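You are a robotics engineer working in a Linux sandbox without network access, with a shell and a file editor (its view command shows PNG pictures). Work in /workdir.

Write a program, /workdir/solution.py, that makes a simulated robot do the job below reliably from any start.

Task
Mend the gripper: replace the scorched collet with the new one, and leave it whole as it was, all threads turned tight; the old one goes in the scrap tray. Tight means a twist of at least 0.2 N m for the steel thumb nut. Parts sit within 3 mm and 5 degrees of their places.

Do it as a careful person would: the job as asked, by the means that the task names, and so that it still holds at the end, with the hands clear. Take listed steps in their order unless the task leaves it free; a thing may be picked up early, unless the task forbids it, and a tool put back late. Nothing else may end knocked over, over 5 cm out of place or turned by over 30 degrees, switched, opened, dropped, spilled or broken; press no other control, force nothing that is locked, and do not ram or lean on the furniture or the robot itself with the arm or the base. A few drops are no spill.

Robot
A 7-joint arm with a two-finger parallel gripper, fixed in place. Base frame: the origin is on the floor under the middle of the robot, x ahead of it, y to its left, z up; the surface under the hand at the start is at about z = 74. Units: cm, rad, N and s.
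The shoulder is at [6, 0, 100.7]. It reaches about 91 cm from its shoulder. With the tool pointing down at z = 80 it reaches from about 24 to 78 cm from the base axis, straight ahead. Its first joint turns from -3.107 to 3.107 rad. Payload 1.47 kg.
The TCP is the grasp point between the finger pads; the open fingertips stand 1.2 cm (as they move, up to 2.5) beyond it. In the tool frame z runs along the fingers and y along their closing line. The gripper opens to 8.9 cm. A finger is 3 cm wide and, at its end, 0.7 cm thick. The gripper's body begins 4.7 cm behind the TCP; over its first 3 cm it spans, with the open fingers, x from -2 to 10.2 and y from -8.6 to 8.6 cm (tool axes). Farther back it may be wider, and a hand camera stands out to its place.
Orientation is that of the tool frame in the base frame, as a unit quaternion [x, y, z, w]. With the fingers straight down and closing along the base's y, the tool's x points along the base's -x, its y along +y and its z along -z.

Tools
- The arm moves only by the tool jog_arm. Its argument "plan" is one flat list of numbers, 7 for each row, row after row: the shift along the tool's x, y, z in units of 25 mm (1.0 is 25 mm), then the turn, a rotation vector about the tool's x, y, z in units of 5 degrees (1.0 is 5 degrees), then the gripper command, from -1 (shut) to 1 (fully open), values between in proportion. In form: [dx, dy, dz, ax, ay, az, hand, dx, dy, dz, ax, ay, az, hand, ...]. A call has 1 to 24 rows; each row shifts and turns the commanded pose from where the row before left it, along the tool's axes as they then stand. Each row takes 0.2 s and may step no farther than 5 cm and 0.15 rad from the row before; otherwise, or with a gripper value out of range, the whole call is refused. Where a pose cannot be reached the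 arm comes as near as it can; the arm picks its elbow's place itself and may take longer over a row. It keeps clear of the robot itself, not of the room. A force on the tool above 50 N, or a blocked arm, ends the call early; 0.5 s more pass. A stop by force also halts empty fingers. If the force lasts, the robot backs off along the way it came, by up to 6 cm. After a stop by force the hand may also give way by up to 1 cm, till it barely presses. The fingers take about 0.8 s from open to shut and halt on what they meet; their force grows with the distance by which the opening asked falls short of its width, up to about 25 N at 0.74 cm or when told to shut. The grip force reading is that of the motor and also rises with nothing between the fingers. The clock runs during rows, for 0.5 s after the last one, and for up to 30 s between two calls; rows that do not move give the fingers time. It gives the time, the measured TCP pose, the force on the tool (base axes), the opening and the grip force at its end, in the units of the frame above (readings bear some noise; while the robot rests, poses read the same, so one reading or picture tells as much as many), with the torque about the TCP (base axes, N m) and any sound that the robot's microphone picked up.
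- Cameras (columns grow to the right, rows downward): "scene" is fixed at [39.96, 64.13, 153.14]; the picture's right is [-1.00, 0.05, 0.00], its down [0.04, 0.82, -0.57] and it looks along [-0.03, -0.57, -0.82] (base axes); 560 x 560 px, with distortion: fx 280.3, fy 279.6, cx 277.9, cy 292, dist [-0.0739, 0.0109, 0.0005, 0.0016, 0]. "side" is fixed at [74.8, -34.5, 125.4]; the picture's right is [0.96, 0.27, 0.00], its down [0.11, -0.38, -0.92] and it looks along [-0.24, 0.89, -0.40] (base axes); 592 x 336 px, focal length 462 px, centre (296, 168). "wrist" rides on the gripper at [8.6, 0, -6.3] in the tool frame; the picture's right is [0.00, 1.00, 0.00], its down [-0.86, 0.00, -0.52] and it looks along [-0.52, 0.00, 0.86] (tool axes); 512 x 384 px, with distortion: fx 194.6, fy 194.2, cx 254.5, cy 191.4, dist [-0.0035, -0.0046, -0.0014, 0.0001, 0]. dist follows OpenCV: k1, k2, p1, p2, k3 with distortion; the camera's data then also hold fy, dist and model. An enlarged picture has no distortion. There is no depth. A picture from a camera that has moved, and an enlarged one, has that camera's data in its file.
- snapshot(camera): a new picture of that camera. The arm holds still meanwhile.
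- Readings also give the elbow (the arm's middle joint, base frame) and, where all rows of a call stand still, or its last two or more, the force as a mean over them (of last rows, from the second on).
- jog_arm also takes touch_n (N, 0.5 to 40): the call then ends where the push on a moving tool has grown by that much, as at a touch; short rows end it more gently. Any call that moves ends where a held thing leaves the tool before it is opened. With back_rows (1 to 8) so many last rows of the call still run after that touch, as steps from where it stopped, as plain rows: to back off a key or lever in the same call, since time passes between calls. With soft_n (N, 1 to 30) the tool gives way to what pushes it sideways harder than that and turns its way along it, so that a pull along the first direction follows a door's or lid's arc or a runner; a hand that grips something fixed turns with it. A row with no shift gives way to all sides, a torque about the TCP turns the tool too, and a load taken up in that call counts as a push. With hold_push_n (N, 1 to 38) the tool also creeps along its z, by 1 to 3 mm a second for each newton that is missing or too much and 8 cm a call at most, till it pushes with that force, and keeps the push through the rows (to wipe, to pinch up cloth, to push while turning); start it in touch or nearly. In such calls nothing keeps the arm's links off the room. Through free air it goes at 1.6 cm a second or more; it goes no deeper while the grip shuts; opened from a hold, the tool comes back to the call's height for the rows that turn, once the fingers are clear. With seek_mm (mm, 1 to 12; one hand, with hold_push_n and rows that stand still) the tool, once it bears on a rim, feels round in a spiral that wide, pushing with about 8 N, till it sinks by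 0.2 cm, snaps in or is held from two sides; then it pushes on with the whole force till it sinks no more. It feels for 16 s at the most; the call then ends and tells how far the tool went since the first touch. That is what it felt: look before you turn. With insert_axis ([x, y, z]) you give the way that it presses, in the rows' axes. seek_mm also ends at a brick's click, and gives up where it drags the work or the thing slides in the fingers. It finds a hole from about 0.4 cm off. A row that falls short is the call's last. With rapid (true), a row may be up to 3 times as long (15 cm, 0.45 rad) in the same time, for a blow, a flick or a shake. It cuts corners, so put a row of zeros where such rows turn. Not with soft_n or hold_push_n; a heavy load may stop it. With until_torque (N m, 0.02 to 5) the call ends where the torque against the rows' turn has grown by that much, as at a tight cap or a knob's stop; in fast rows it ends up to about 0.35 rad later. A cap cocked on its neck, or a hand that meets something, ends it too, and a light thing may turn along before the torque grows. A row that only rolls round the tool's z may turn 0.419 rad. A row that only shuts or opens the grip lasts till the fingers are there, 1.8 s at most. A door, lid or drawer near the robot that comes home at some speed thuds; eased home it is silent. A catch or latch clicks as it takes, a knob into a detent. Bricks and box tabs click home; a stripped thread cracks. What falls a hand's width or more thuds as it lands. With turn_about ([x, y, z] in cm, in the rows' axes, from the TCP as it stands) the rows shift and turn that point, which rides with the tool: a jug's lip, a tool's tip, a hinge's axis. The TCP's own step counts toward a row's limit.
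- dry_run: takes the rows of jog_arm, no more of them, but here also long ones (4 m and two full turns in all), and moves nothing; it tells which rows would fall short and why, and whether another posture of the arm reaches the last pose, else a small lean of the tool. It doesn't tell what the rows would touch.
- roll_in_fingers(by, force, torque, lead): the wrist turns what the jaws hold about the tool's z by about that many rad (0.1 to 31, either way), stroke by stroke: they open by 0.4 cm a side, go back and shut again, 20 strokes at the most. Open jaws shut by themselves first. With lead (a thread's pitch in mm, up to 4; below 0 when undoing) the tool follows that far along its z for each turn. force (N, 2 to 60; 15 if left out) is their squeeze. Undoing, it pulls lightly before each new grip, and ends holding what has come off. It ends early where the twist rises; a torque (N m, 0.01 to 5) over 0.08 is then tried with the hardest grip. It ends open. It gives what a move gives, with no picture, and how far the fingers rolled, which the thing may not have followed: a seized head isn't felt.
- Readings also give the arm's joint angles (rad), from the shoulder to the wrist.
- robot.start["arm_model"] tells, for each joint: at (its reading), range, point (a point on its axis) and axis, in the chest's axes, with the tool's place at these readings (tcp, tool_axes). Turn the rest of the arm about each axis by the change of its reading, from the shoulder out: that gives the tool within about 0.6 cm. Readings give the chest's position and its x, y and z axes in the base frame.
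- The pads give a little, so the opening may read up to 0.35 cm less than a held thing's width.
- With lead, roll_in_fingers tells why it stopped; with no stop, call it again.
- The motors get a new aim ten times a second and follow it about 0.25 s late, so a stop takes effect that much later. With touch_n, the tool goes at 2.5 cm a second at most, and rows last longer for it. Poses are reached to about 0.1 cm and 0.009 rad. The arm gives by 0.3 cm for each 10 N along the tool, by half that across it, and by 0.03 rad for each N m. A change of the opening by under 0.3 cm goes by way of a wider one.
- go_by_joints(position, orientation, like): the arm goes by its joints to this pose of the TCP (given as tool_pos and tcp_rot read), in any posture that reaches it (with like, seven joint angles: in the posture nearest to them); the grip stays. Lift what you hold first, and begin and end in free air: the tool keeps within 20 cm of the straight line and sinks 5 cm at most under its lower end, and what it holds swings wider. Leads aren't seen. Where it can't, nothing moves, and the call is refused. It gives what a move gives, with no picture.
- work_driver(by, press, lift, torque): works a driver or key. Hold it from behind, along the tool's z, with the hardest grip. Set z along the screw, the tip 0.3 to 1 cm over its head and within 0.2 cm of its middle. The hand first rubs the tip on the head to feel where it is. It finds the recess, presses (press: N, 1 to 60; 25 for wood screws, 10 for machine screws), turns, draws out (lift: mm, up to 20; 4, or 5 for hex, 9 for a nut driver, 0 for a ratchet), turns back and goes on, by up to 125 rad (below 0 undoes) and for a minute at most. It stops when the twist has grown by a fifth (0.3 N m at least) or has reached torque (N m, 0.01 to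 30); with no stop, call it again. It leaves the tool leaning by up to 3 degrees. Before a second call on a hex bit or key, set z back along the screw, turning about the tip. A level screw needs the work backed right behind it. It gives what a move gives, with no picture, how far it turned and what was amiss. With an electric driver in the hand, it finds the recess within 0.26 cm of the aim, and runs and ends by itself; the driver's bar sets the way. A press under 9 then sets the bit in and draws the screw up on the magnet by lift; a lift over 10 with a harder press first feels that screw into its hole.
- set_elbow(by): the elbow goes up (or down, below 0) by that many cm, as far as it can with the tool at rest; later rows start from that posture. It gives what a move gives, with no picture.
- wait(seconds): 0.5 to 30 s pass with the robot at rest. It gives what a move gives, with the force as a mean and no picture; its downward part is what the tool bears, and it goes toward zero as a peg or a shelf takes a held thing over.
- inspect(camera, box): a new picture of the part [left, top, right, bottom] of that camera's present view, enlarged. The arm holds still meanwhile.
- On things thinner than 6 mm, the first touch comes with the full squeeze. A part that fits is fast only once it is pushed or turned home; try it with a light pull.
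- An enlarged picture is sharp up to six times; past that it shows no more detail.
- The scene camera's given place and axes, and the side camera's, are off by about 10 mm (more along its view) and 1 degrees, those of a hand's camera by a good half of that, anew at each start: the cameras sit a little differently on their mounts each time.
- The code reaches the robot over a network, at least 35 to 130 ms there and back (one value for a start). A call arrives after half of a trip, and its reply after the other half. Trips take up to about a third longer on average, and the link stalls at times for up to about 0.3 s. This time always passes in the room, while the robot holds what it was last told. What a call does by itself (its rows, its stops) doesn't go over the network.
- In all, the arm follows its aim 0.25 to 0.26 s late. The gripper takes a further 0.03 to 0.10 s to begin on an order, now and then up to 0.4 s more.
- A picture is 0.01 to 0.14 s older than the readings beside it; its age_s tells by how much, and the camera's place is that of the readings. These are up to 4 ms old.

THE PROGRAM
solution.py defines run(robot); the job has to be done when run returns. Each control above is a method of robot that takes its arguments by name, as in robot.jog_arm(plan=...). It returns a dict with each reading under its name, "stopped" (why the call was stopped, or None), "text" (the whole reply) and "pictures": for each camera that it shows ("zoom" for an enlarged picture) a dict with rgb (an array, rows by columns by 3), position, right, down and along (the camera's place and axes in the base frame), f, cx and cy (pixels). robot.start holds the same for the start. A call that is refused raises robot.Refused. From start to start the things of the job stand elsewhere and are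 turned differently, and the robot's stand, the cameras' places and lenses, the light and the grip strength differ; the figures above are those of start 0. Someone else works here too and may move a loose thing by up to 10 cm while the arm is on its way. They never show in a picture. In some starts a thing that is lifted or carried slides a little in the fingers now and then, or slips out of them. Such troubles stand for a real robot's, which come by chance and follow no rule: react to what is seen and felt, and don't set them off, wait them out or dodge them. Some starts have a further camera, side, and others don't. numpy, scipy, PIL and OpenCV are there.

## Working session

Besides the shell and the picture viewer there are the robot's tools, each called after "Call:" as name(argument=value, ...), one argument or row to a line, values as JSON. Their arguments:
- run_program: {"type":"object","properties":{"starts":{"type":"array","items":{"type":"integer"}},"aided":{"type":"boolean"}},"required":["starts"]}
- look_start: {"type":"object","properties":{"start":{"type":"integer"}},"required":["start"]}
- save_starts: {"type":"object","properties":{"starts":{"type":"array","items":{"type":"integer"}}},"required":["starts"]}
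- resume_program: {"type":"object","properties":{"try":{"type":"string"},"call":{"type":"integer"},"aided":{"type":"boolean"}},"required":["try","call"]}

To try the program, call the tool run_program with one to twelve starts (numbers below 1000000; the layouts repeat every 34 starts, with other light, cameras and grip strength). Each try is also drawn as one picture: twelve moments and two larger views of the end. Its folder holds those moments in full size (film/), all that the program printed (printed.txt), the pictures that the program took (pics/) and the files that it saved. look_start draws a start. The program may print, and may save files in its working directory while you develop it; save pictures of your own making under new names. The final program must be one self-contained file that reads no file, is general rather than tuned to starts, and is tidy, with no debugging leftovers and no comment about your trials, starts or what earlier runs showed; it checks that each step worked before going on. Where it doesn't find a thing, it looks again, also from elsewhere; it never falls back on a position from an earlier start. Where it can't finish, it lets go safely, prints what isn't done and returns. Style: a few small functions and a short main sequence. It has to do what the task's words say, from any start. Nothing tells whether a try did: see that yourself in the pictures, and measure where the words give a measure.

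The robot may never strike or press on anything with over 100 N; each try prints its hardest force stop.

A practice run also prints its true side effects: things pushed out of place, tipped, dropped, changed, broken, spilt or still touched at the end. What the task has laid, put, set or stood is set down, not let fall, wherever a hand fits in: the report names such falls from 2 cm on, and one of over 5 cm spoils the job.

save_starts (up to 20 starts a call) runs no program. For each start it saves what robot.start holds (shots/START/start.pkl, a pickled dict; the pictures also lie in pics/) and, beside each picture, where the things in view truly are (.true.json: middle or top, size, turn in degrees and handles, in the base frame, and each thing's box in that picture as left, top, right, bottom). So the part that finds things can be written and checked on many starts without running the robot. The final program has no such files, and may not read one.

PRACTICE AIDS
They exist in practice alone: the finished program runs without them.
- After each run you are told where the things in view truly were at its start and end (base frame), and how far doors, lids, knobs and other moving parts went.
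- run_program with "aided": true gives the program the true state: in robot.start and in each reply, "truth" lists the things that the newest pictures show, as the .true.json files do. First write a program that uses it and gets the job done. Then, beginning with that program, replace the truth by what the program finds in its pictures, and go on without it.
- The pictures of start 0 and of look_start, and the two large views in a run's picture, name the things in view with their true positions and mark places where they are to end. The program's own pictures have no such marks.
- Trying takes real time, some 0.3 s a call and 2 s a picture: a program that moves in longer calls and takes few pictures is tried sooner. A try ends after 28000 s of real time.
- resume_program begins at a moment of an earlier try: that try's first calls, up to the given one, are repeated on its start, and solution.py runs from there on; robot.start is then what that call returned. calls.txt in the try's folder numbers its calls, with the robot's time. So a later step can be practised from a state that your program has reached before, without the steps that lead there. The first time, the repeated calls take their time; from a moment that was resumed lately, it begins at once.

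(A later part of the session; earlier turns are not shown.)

View /workdir/w/m_scene.png

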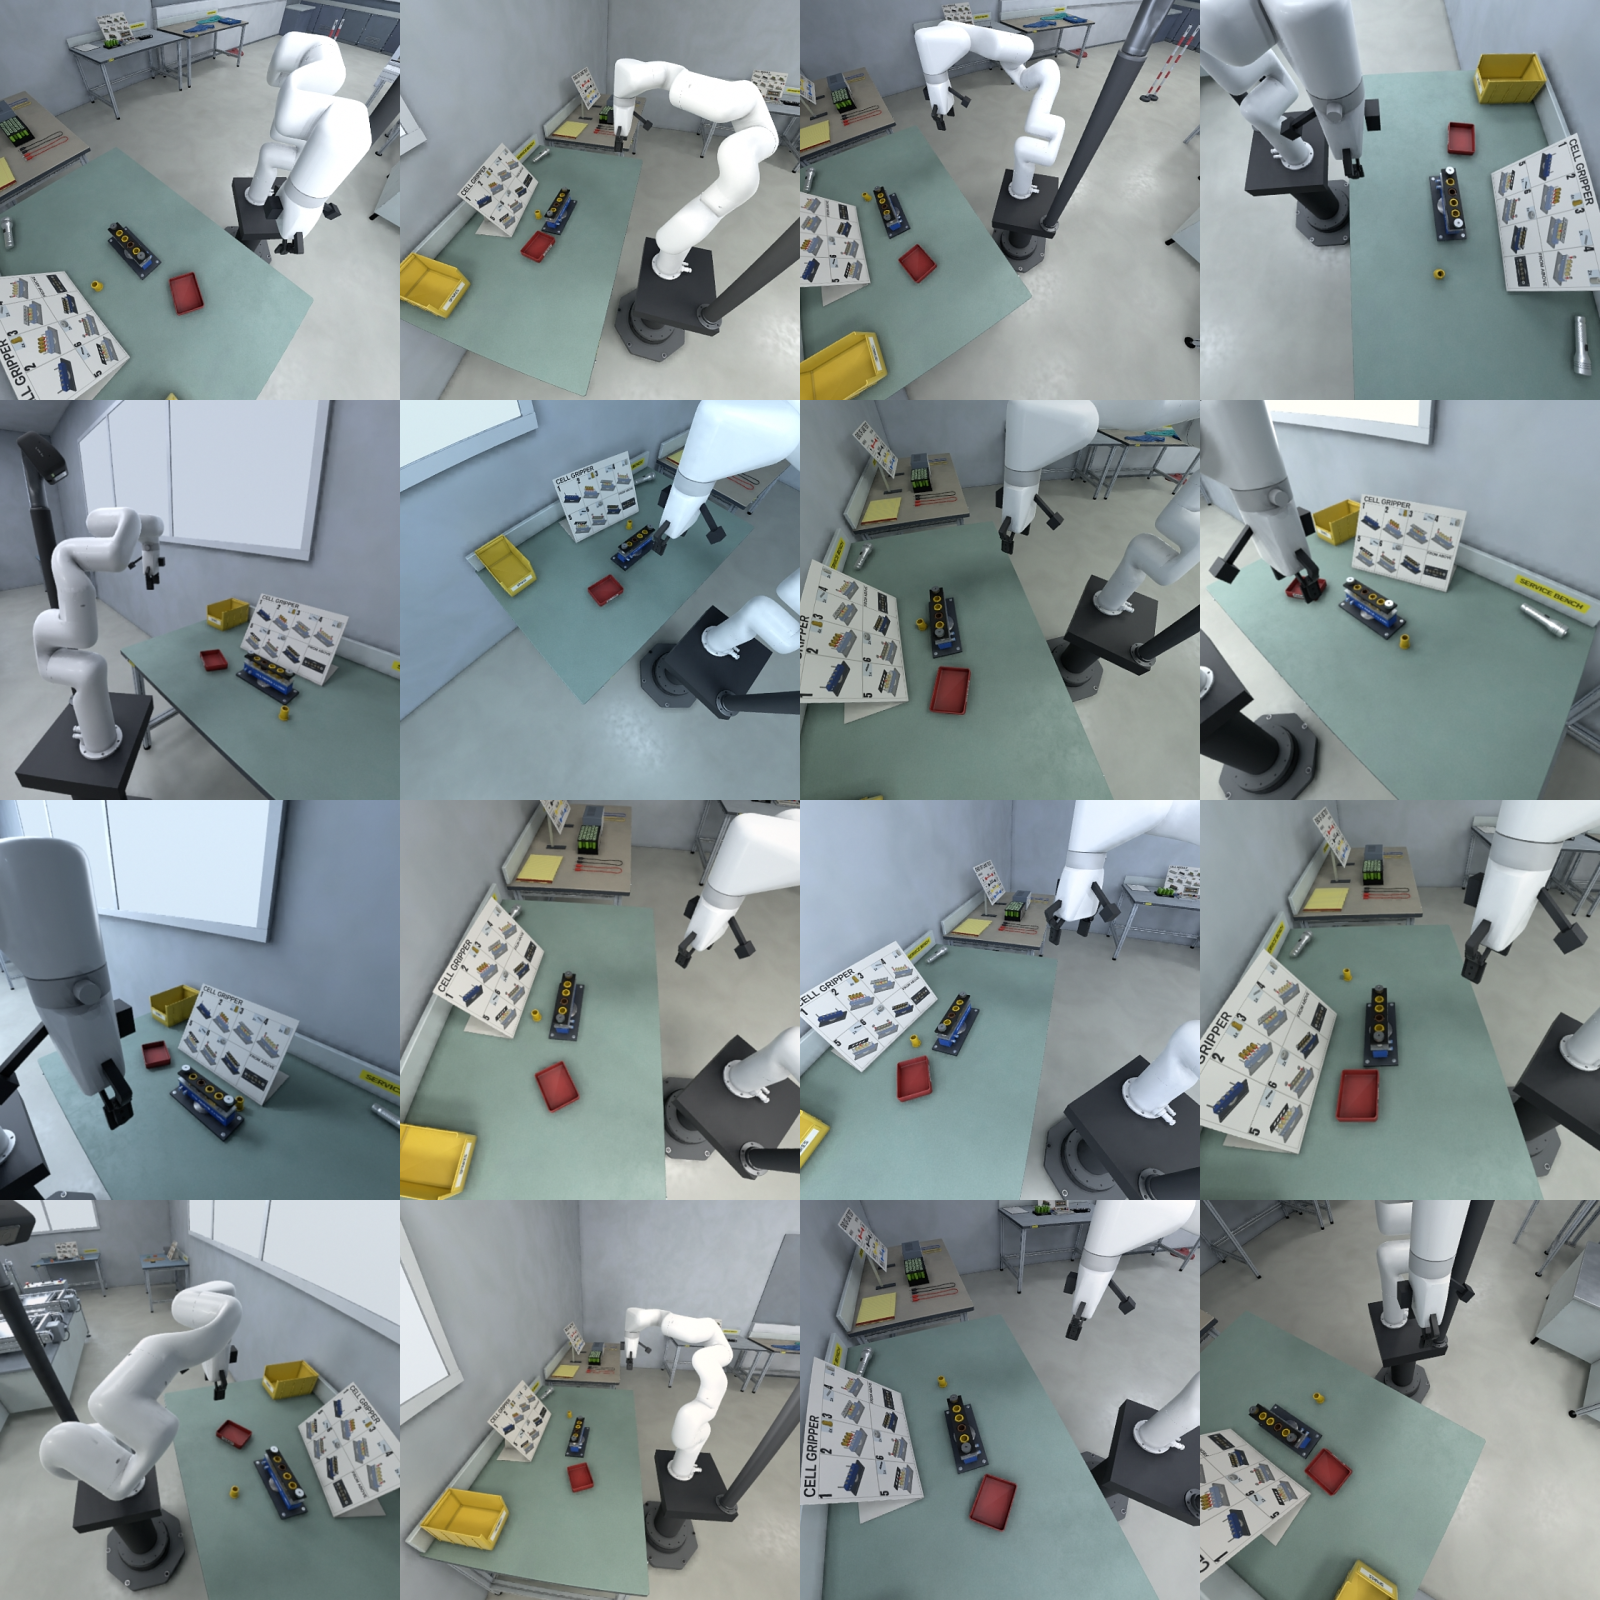

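View /workdir/w/m_side.png

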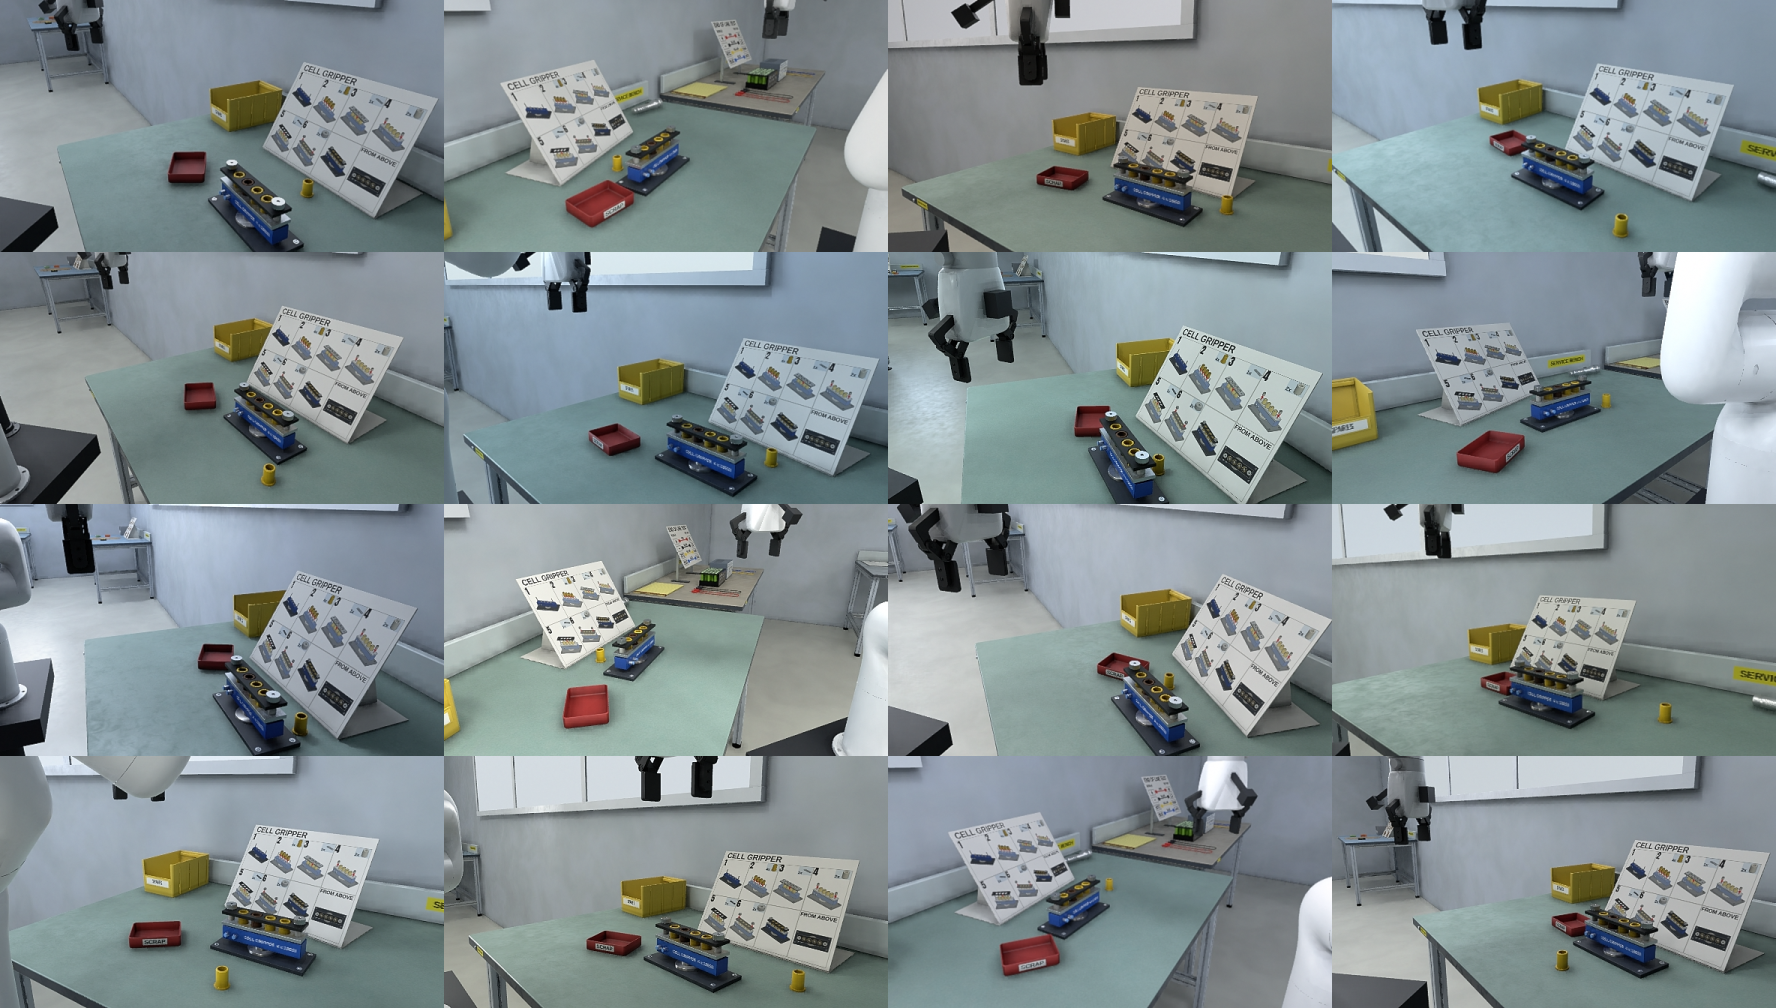

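```bash
cd /workdir; cat > w/lib.py <<'E'
import numpy as np, cv2
from scipy.spatial.transform import Rotation as Rot

def down_rot(yaw):
    """tool z down, tool x along heading yaw"""
    c,s=np.cos(yaw),np.sin(yaw)
    return np.array([[c,s,0],[s,-c,0],[0,0,-1.]])

class Arm:
    def __init__(s,robot):
        s.r=robot; s.last=robot.start; s.grip=1.0
        s.sync()
    def sync(s):
        s.p=np.array(s.last['tool_pos'],float); s.R=Rot.from_quat(s.last['tcp_rot']).as_matrix()
    def rows(s,p,R,step=4.0,ang=0.13,grip=None):
        g=s.grip if grip is None else grip
        rv=Rot.from_matrix(s.R.T@R).as_rotvec()
        n=int(max(1,np.ceil(np.linalg.norm(p-s.p)/step),np.ceil(np.linalg.norm(rv)/ang)))
        out=[];Rc=s.R
        for i in range(n):
            out.append([*(Rc.T@(p-s.p)/n/2.5),*(np.degrees(rv)/n/5),g])
            Rc=Rc@Rot.from_rotvec(rv/n).as_matrix()
        return out
    def move(s,p,R=None,step=4.0,grip=None,**kw):
        R=s.R if R is None else R
        if grip is not None: s.grip=grip
        rows=s.rows(np.array(p,float),R,step)
        for i in range(0,len(rows),24):
            s.last=s.r.jog_arm(plan=[float(v) for r in rows[i:i+24] for v in r],**kw)
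            if s.last['stopped']: print('STOP',s.last['stopped']); break
        s.sync()
        return s.last
E
cat w/lib.py > solution.py; cat >> solution.py <<'E'
def run(robot):
    a=Arm(robot)
    r=robot.inspect(camera='side',box=[350,75,592,290]); print(r['text'])
    r=robot.inspect(camera='side',box=[270,200,430,336])
    c=np.array([64.0,28.6,0]); 
    n=np.array([1,1,0])/2**.5; u=np.array([1,-1,0])/2**.5
    R=down_rot(np.radians(45+180))
    r=a.move(c+[0,0,104],R); print(r['text']); print(r['pictures'].keys())
    r=robot.snapshot(camera='wrist'); print(r['text'])
    r=a.move(c+[0,0,92],R); print(r['text'])
    r=robot.snapshot(camera='wrist')
    r=robot.inspect(camera='wrist',box=[128,100,384,292]); print({k:v for k,v in r['pictures']['zoom'].items() if k!='rgb'}, r['pictures']['zoom']['rgb'].shape)
    R2=Rot.from_rotvec(-u*np.radians(-30)).as_matrix()@R
    r=a.move(c+n*8+[0,0,100],R2); print(r['text'])
    r=robot.snapshot(camera='wrist')
    r=a.move(c-n*8+[0,0,85],R2); print(r['text'])
    r=robot.snapshot(camera='wrist')
    r=robot.inspect(camera='wrist',box=[128,100,384,292])
E
```

```text
(no output)
```

Call:
run_program(
  starts=[0],
  aided=true,
)

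```text
start 0: the program ran to its end; ended at 9 s after 12 calls; force stops 0; side effects: none; picture: runs/003_start0/film.png
truly, at the start (base frame, cm): collet middle [60.2, 32.5, 81.8], turned -45.0 degrees; new collet middle [75.6, 43.0, 76.0], turned -157.0 degrees; collet middle [65.3, 27.4, 81.8], turned -45.0 degrees; collet middle [67.8, 24.8, 81.8], turned -45.0 degrees; silver keeper plate middle [64.0, 28.6, 80.6], turned -45.0 degrees; black stripper plate middle [64.0, 28.6, 83.4], turned -45.0 degrees; white spacer middle [70.2, 22.4, 82.0], turned -45.0 degrees; steel thumb nut middle [57.8, 34.9, 84.5], turned -45.0 degrees; steel thumb nut middle [70.2, 22.4, 84.5], turned -45.0 degrees; scorched collet middle [62.7, 29.9, 81.8], turned -45.0 degrees; scrap top [42.1, 46.1, 74.4], turned -74.0 degrees; scrap tray middle [42.1, 46.1, 75.5], turned -74.0 degrees
truly, at the end (base frame, cm): collet middle [60.2, 32.5, 81.8], turned -45.0 degrees; new collet middle [75.6, 43.0, 76.0], turned -157.0 degrees; collet middle [65.3, 27.4, 81.8], turned -45.0 degrees; collet middle [67.8, 24.8, 81.8], turned -45.0 degrees; silver keeper plate middle [64.0, 28.6, 80.6], turned -45.0 degrees; black stripper plate middle [64.0, 28.6, 83.4], turned -45.0 degrees; white spacer middle [57.8, 34.9, 82.0], turned -45.0 degrees; white spacer middle [70.2, 22.4, 82.0], turned -45.0 degrees; steel thumb nut middle [57.8, 34.9, 84.5], turned -45.0 degrees; steel thumb nut middle [70.2, 22.4, 84.5], turned -45.0 degrees; scorched collet middle [62.7, 29.9, 81.8], turned -45.0 degrees; scrap top [42.1, 46.1, 74.4], turned -74.0 degrees; scrap tray middle [42.1, 46.1, 75.5], turned -74.0 degrees; leaflet middle [82.3, 58.2, 87.3], turned -43.0 degrees
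1.56 times; it has an f, cx and cy of its own
t: 3.6
tool_pos: [63.5, 28.71, 103.9]
tcp_rot: [-0.377, 0.926, 0.003, 0.002]
contact_force: [-0.1, 0.5, 0.5]
torque: [-0.07, -0.02, 0.01]
gripper_width: 8.87
grasp_force: 0.1
joint angles: [-0.019, 1.148, 1.74, 0.792, -1.367, 1.974, -3.063]
elbow: [32.5, 4.75, 113.61]
out of reach, approached as far as the arm can: row 12 (row 12: joint 7 at its end (1 is at the shoulder); short by 0.7 cm and 0.017 rad)
joints allow a turn about the tool's z of: [6.109, 0.0]
chest position: [0.0, 0.0, 100.69]
chest axes: [[1.0, -0.0003, 0.0], [0.0003, 1.0, -0.0001], [0.0, 0.0001, 1.0]]
dict_keys([])
taken
t: 5.0
tool_pos: [63.85, 28.3, 92.07]
tcp_rot: [-0.383, 0.924, -0.005, -0.002]
contact_force: [0.7, -0.1, 0.1]
torque: [0.03, -0.04, 0.01]
gripper_width: 8.87
grasp_force: 0.0
joint angles: [-0.218, 1.339, 1.712, 1.164, -1.414, 1.798, -2.95]
elbow: [34.67, -1.0, 108.14]
joints allow a turn about the tool's z of: [6.109, 0.0]
chest position: [0.0, 0.0, 100.69]
chest axes: [[1.0, 0.0, 0.0], [0.0, 1.0, 0.0], [0.0, 0.0, 1.0]]
{'position': array([57.79, 22.2 , 98.46]), 'right': array([-0.7072,  0.707 , -0.0059]), 'down': array([0.605 , 0.6093, 0.5126]), 'along': array([ 0.366 ,  0.3589, -0.8586]), 'f': 386.4, 'cx': 252.9, 'cy': 182.0, 'age_s': 0.027} (384, 512, 3)
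t: 6.8
tool_pos: [69.49, 34.47, 100.01]
tcp_rot: [-0.369, 0.893, 0.102, 0.238]
contact_force: [0.5, 0.0, 0.4]
torque: [-0.02, 0.02, 0.0]
gripper_width: 8.87
grasp_force: 0.0
joint angles: [-0.333, 1.395, 1.826, 1.339, -1.578, 1.347, -2.885]
elbow: [34.58, -4.98, 107.1]
joints allow a turn about the tool's z of: [5.934, -0.175]
chest position: [0.0, 0.0, 100.69]
chest axes: [[1.0, 0.0, 0.0], [0.0, 1.0, 0.0], [0.0, 0.0, 1.0]]
t: 8.8
tool_pos: [58.34, 22.92, 85.03]
tcp_rot: [-0.368, 0.893, 0.1, 0.241]
contact_force: [-0.3, 0.4, -0.7]
torque: [0.02, 0.0, 0.03]
gripper_width: 8.87
grasp_force: 0.1
joint angles: [-0.949, 1.635, 1.658, 2.129, -1.789, 1.192, -2.717]
elbow: [27.39, -20.92, 99.58]
joints allow a turn about the tool's z of: [5.76, -0.349]
chest position: [0.0, 0.0, 100.69]
chest axes: [[1.0, -0.0001, 0.0], [0.0001, 1.0, 0.0], [0.0, 0.0, 1.0]]
```

```bash
cd /workdir; ls -R runs/003_start0; cat runs/003_start0/calls.txt; head -40 runs/003_start0/printed.txt
```

```text
runs/003_start0:
calls.txt
film
film.png
pics
printed.txt
solution.py

runs/003_start0/film:
00_0s.png
01_0s.png
02_0s.png
03_5s.png
04_5s.png
05_5s.png
06_5s.png
07_5s.png
08_5s.png
09_9s.png
10_9s.png
11_9s.png

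runs/003_start0/pics:
000_scene.json
000_scene.png
000_side.json
000_side.png
000_wrist.json
000_wrist.png
001_zoom.json
001_zoom.png
002_zoom.json
002_zoom.png
004_wrist.json
004_wrist.png
006_wrist.json
006_wrist.png
008_zoom.json
008_zoom.png
010_wrist.json
010_wrist.png
012_wrist.json
012_wrist.png
013_zoom.json
013_zoom.png
1 0.2 s inspect
2 0.2 s inspect
3 3.6 s jog_arm
4 3.7 s snapshot
5 5.0 s jog_arm
6 5.0 s snapshot
7 5.1 s inspect
8 6.8 s jog_arm
9 6.9 s snapshot
10 8.8 s jog_arm
11 8.8 s snapshot
12 8.9 s inspect
1.56 times; it has an f, cx and cy of its own
t: 3.6
tool_pos: [63.5, 28.71, 103.9]
tcp_rot: [-0.377, 0.926, 0.003, 0.002]
contact_force: [-0.1, 0.5, 0.5]
torque: [-0.07, -0.02, 0.01]
gripper_width: 8.87
grasp_force: 0.1
joint angles: [-0.019, 1.148, 1.74, 0.792, -1.367, 1.974, -3.063]
elbow: [32.5, 4.75, 113.61]
out of reach, approached as far as the arm can: row 12 (row 12: joint 7 at its end (1 is at the shoulder); short by 0.7 cm and 0.017 rad)
joints allow a turn about the tool's z of: [6.109, 0.0]
chest position: [0.0, 0.0, 100.69]
chest axes: [[1.0, -0.0003, 0.0], [0.0003, 1.0, -0.0001], [0.0, 0.0001, 1.0]]
dict_keys([])
taken
t: 5.0
tool_pos: [63.85, 28.3, 92.07]
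tcp_rot: [-0.383, 0.924, -0.005, -0.002]
contact_force: [0.7, -0.1, 0.1]
torque: [0.03, -0.04, 0.01]
gripper_width: 8.87
grasp_force: 0.0
joint angles: [-0.218, 1.339, 1.712, 1.164, -1.414, 1.798, -2.95]
elbow: [34.67, -1.0, 108.14]
joints allow a turn about the tool's z of: [6.109, 0.0]
chest position: [0.0, 0.0, 100.69]
chest axes: [[1.0, 0.0, 0.0], [0.0, 1.0, 0.0], [0.0, 0.0, 1.0]]
{'position': array([57.79, 22.2 , 98.46]), 'right': array([-0.7072,  0.707 , -0.0059]), 'down': array([0.605 , 0.6093, 0.5126]), 'along': array([ 0.366 ,  0.3589, -0.8586]), 'f': 386.4, 'cx': 252.9, 'cy': 182.0, 'age_s': 0.027} (384, 512, 3)
t: 6.8
tool_pos: [69.49, 34.47, 100.01]
tcp_rot: [-0.369, 0.893, 0.102, 0.238]
contact_force: [0.5, 0.0, 0.4]
torque: [-0.02, 0.02, 0.0]
gripper_width: 8.87
grasp_force: 0.0
joint angles: [-0.333, 1.395, 1.826, 1.339, -1.578, 1.347, -2.885]
elbow: [34.58, -4.98, 107.1]
joints allow a turn about the tool's z of: [5.934, -0.175]
chest position: [0.0, 0.0, 100.69]
```

View /workdir/runs/003_start0/film.png

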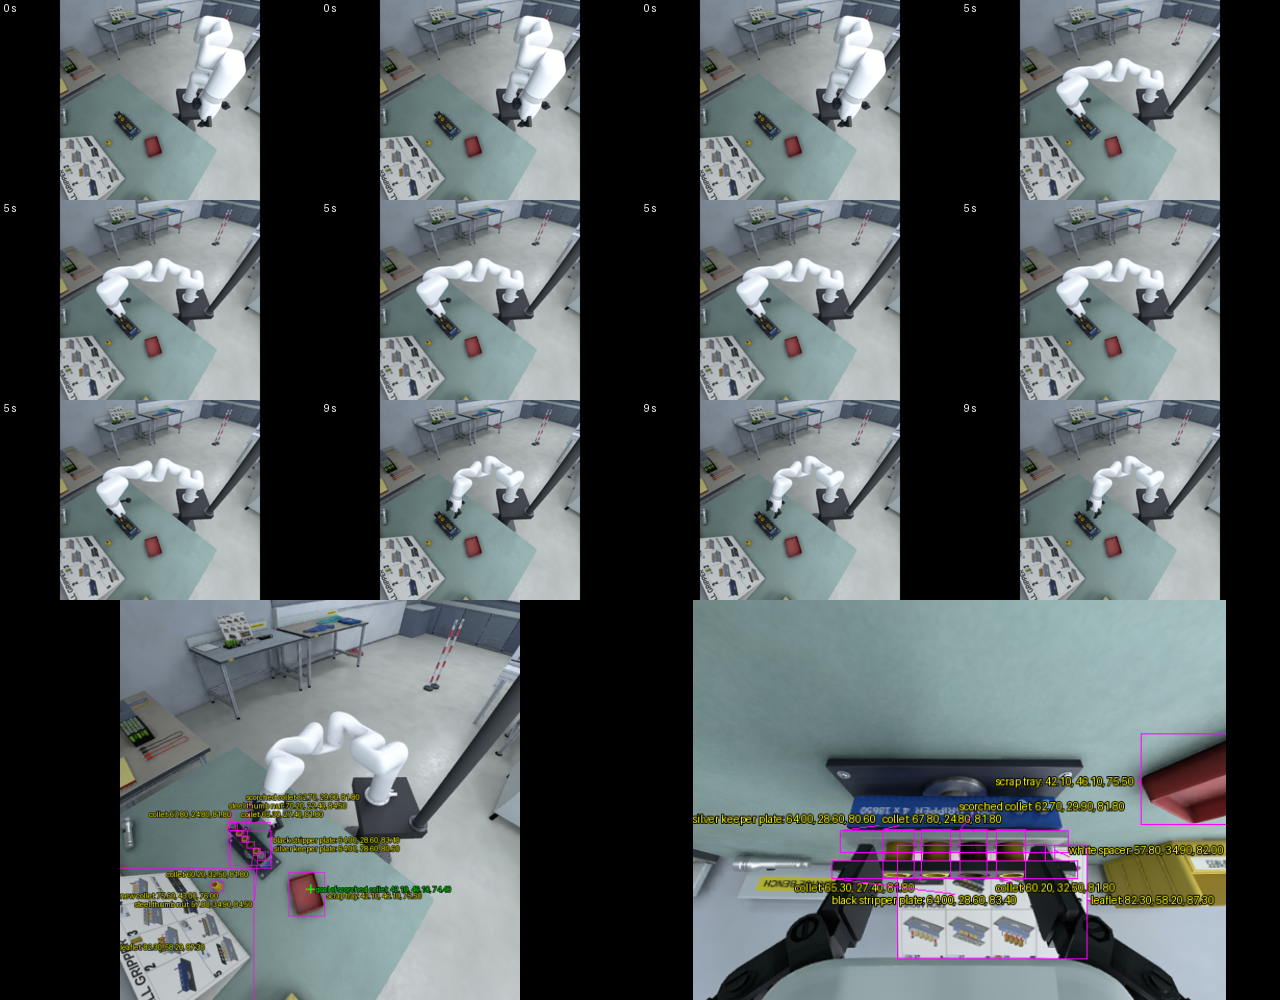

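```bash
cd /workdir; cat > w/mont.py <<'E'
import cv2,numpy as np,sys
# usage: mont.py out cols scale files...
out,cols,sc=sys.argv[1],int(sys.argv[2]),float(sys.argv[3])
ims=[]
for f in sys.argv[4:]:
    im=cv2.imread(f)
    if 'wrist' in f and False: im=im[::-1,::-1]
    im=cv2.resize(im,None,fx=sc,fy=sc,interpolation=cv2.INTER_CUBIC if sc>1 else cv2.INTER_AREA)
    cv2.putText(im,'/'.join(f.split('/')[-3::2]),(3,14),0,0.45,(0,255,255),1)
    ims.append(im)
H=max(i.shape[0] for i in ims);W=max(i.shape[1] for i in ims)
rows=-(-len(ims)//cols)
M=np.zeros((rows*H,cols*W,3),np.uint8)
for k,im in enumerate(ims):
    M[k//cols*H:k//cols*H+im.shape[0],k%cols*W:k%cols*W+im.shape[1]]=im
cv2.imwrite(out,M)
E
P=runs/003_start0/pics; python3 w/mont.py w/m.png 3 1.2 $P/001_zoom.png $P/002_zoom.png $P/004_wrist.png $P/006_wrist.png $P/008_zoom.png $P/010_wrist.png $P/012_wrist.png $P/013_zoom.png
```

```text
(no output)
```

View /workdir/w/m.png

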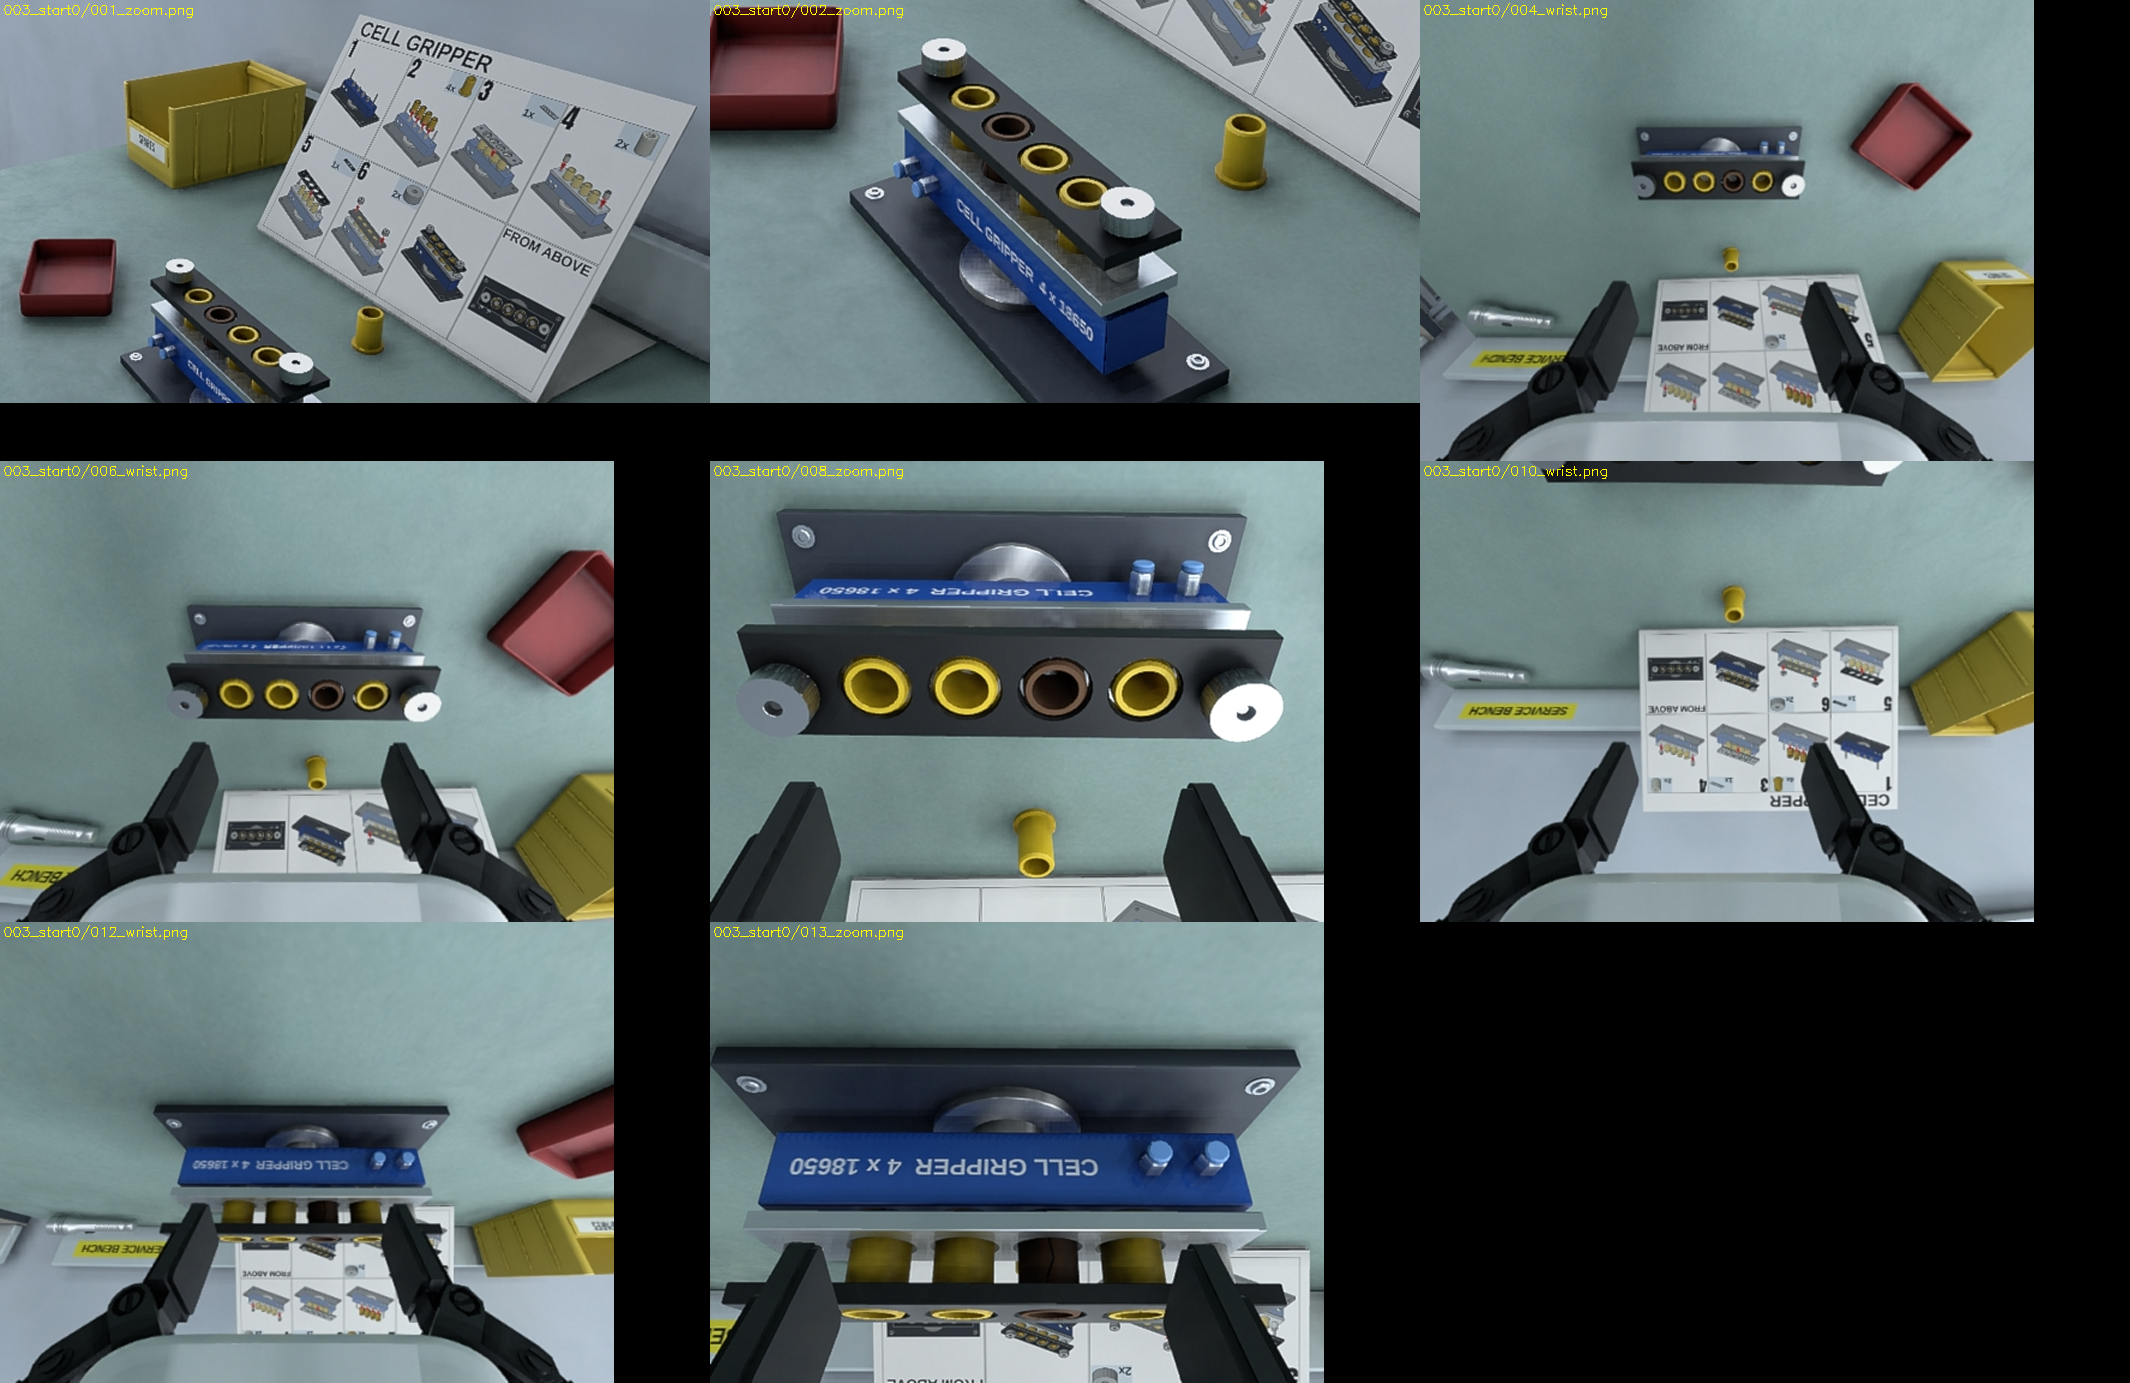

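```bash
cd /workdir; cat w/lib.py > solution.py; cat >> solution.py <<'E'
def show(r,tag=''):
    print(tag,{k:v for k,v in r.items() if k not in('text','pictures','truth','chest position','chest axes')})
def tr(r,name):
    return [(t['centre'],t['yaw'],t['tilt']) for t in r.get('truth',[]) if name in t['name'] and 'centre' in t]
def run(robot):
    a=Arm(robot)
    c=np.array([64.0,28.6,0]); 
    n=np.array([1,1,0])/2**.5; u=np.array([1,-1,0])/2**.5
    R=down_rot(np.radians(-45))
    r=robot.go_by_joints(position=list(c+[0,0,100]),orientation=list(Rot.from_matrix(R).as_quat()),like=[0.45,0.6,0,1.8,0,1.2,1.2]); print(r['text']); a.last=r; a.sync()
    for i in range(3):
        r=robot.jog_arm(plan=[0,0,0,0,0,0,1]); show(r,'zero')
    for i in range(3):
        r=a.move(c+[0,0,96],R); show(r,'mv')
    for i in range(4):
        r=robot.jog_arm(plan=[0.008,0,0,0,0,0,1]); show(r,'0.2mm')
    # leaflet
    R2=Rot.from_rotvec(u*np.radians(60)).as_matrix()@down_rot(np.radians(45))
    a.last=r;a.sync()
    r=a.move(c+n*8-u*8+[0,0,100],down_rot(np.radians(45))); show(r)
    r=a.move(c+n*8-u*8+[0,0,96],Rot.from_rotvec(u*np.radians(80)).as_matrix()@down_rot(np.radians(45))); show(r)
    r=robot.snapshot(camera='wrist')
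    cam=r['pictures']['wrist']
    d=np.array([82.3,58.2,87.3])-cam['position']
    px=cam['cx']+cam['f']*d@cam['right']/(d@cam['along']);py=cam['cy']+cam['f']*d@cam['down']/(d@cam['along'])
    print(px,py)
    for dx in(-1,0):
        for dy in (-1,0):
            robot.inspect(camera='wrist',box=[int(px+dx*128),int(py+dy*96),int(px+dx*128+128),int(py+dy*96+96)])
    r=a.move(c+[0,0,100],R); show(r)
    nut=c+u*8.8
    r=a.move(nut+[0,0,90],R,grip=0.0); show(r)
    r=a.move(nut+[0,0,90],R); show(r)
    r=a.move(nut+[0,0,86.5],R,touch_n=3); show(r)
    r=robot.snapshot(camera='wrist'); print(tr(r,'nut'))
    r=robot.inspect(camera='side',box=[300,200,440,300])
    for i in range(4):
        r=robot.roll_in_fingers(by=-6.28,lead=-1,torque=1.0); print(r['text'])
        r=robot.inspect(camera='side',box=[300,200,440,300]); print(tr(r,'nut'))
E
```

```text
(no output)
```

Call:
run_program(
  starts=[0],
  aided=true,
)

```text
start 0: the program ran to its end; ended at 149 s after 32 calls; force stops 0; side effects: none; picture: runs/004_start0/film.png
truly, at the start (base frame, cm): collet middle [60.2, 32.5, 81.8], turned -45.0 degrees; new collet middle [75.6, 43.0, 76.0], turned -157.0 degrees; collet middle [65.3, 27.4, 81.8], turned -45.0 degrees; collet middle [67.8, 24.8, 81.8], turned -45.0 degrees; silver keeper plate middle [64.0, 28.6, 80.6], turned -45.0 degrees; black stripper plate middle [64.0, 28.6, 83.4], turned -45.0 degrees; white spacer middle [70.2, 22.4, 82.0], turned -45.0 degrees; steel thumb nut middle [57.8, 34.9, 84.5], turned -45.0 degrees; steel thumb nut middle [70.2, 22.4, 84.5], turned -45.0 degrees; scorched collet middle [62.7, 29.9, 81.8], turned -45.0 degrees; scrap top [42.1, 46.1, 74.4], turned -74.0 degrees; scrap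 tray middle [42.1, 46.1, 75.5], turned -74.0 degrees
truly, at the end (base frame, cm): collet middle [60.2, 32.5, 81.8], turned -45.0 degrees; new collet middle [75.6, 43.0, 76.0], turned -157.0 degrees; collet middle [65.3, 27.4, 81.8], turned -45.0 degrees; collet middle [67.8, 24.8, 81.8], turned -45.0 degrees; silver keeper plate middle [64.0, 28.6, 80.6], turned -45.0 degrees; black stripper plate middle [64.0, 28.6, 83.4], turned -45.0 degrees; white spacer middle [70.2, 22.4, 82.0], turned -45.0 degrees; steel thumb nut middle [57.8, 34.9, 84.5], turned -45.0 degrees; steel thumb nut middle [70.2, 22.4, 84.9], turned -47.0 degrees; scorched collet middle [62.7, 29.9, 81.8], turned -45.0 degrees; scrap top [42.1, 46.1, 74.4], turned -74.0 degrees; leaflet middle [82.3, 58.2, 87.3], turned -43.0 degrees; scrap tray middle [42.1, 46.1, 75.5], turned -74.0 degrees
, "joints allow a turn about the tool's z of": [2.269, -4.014]}
 {'stopped': None, 't': 28.4, 'tool_pos': [70.1, 22.55, 86.53], 'tcp_rot': [0.924, -0.383, 0.0, -0.001], 'contact_force': [-0.3, -0.6, 0.1], 'torque': [-0.02, 0.03, 0.02], 'gripper_width': 4.42, 'grasp_force': 0.0, 'joint angles': [0.796, 1.051, -0.93, 1.037, 0.789, 1.374, 0.801], 'elbow': [27.89, 16.48, 112.35], "joints allow a turn about the tool's z of": [2.269, -4.189]}
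[([57.8, 34.9, 84.5], -45.0, 0), ([70.2, 22.4, 84.5], -45.0, 0)]
t: 53.2
tool_pos: [70.24, 22.4, 86.69]
tcp_rot: [0.382, 0.924, -0.001, 0.004]
contact_force: [0.5, -0.3, 0.9]
mean force: [-0.11, -0.34, 0.09]
torque: [0.01, 0.01, 0.01]
gripper_width: 4.12
grasp_force: 0.1
joint angles: [0.412, 0.855, -0.131, 1.075, 0.101, 1.211, -2.066]
elbow: [29.36, 9.54, 116.0]
chest position: [0.0, 0.0, 100.69]
chest axes: [[1.0, 0.0, 0.0], [0.0, 1.0, 0.0], [0.0, 0.0, 1.0]]
fingers rolled: -6.283
strokes: 3
[([57.8, 34.9, 84.5], -45.0, 0), ([70.2, 22.4, 84.6], -45.0, 0)]
t: 85.3
tool_pos: [70.18, 22.41, 86.79]
tcp_rot: [0.383, 0.924, 0.001, 0.004]
contact_force: [0.0, -1.1, 0.2]
mean force: [0.11, 0.12, 0.08]
torque: [0.02, -0.01, -0.02]
gripper_width: 4.12
grasp_force: 0.1
joint angles: [0.264, 0.85, 0.127, 1.084, -0.106, 1.206, -1.972]
elbow: [30.5, 7.58, 116.14]
chest position: [0.0, 0.0, 100.69]
chest axes: [[1.0, 0.0, 0.0], [0.0, 1.0, 0.0], [0.0, 0.0, 1.0]]
fingers rolled: -6.283
strokes: 3
[([57.8, 34.9, 84.5], -45.0, 0), ([70.2, 22.4, 84.7], -45.0, 0)]
t: 117.5
tool_pos: [70.2, 22.39, 86.93]
tcp_rot: [0.385, 0.923, 0.004, 0.002]
contact_force: [-0.2, 0.1, -0.9]
mean force: [-0.05, -0.09, -0.09]
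torque: [0.03, -0.01, 0.01]
gripper_width: 4.12
grasp_force: 0.0
joint angles: [0.187, 0.859, 0.26, 1.08, -0.206, 1.216, -1.923]
elbow: [30.75, 6.24, 116.05]
chest position: [0.0, 0.0, 100.69]
chest axes: [[1.0, 0.0, 0.0], [0.0, 1.0, 0.0], [0.0, 0.0, 1.0]]
fingers rolled: -6.283
strokes: 3
[([57.8, 34.9, 84.5], -45.0, 0), ([70.2, 22.4, 84.8], -46.0, 0)]
t: 149.3
tool_pos: [70.18, 22.42, 87.05]
tcp_rot: [0.384, 0.923, 0.005, 0.002]
contact_force: [0.3, 0.2, 0.1]
mean force: [-0.04, 0.15, 0.0]
torque: [-0.02, 0.02, 0.0]
gripper_width: 4.12
grasp_force: 0.0
joint angles: [0.15, 0.864, 0.325, 1.08, -0.257, 1.223, -1.901]
elbow: [30.99, 5.61, 115.83]
chest position: [0.0, 0.0, 100.69]
chest axes: [[1.0, 0.0, 0.0], [0.0, 1.0, 0.0], [0.0, 0.0, 1.0]]
fingers rolled: -6.283
strokes: 3
[([57.8, 34.9, 84.5], -45.0, 0), ([70.2, 22.4, 84.9], -47.0, 0)]
```

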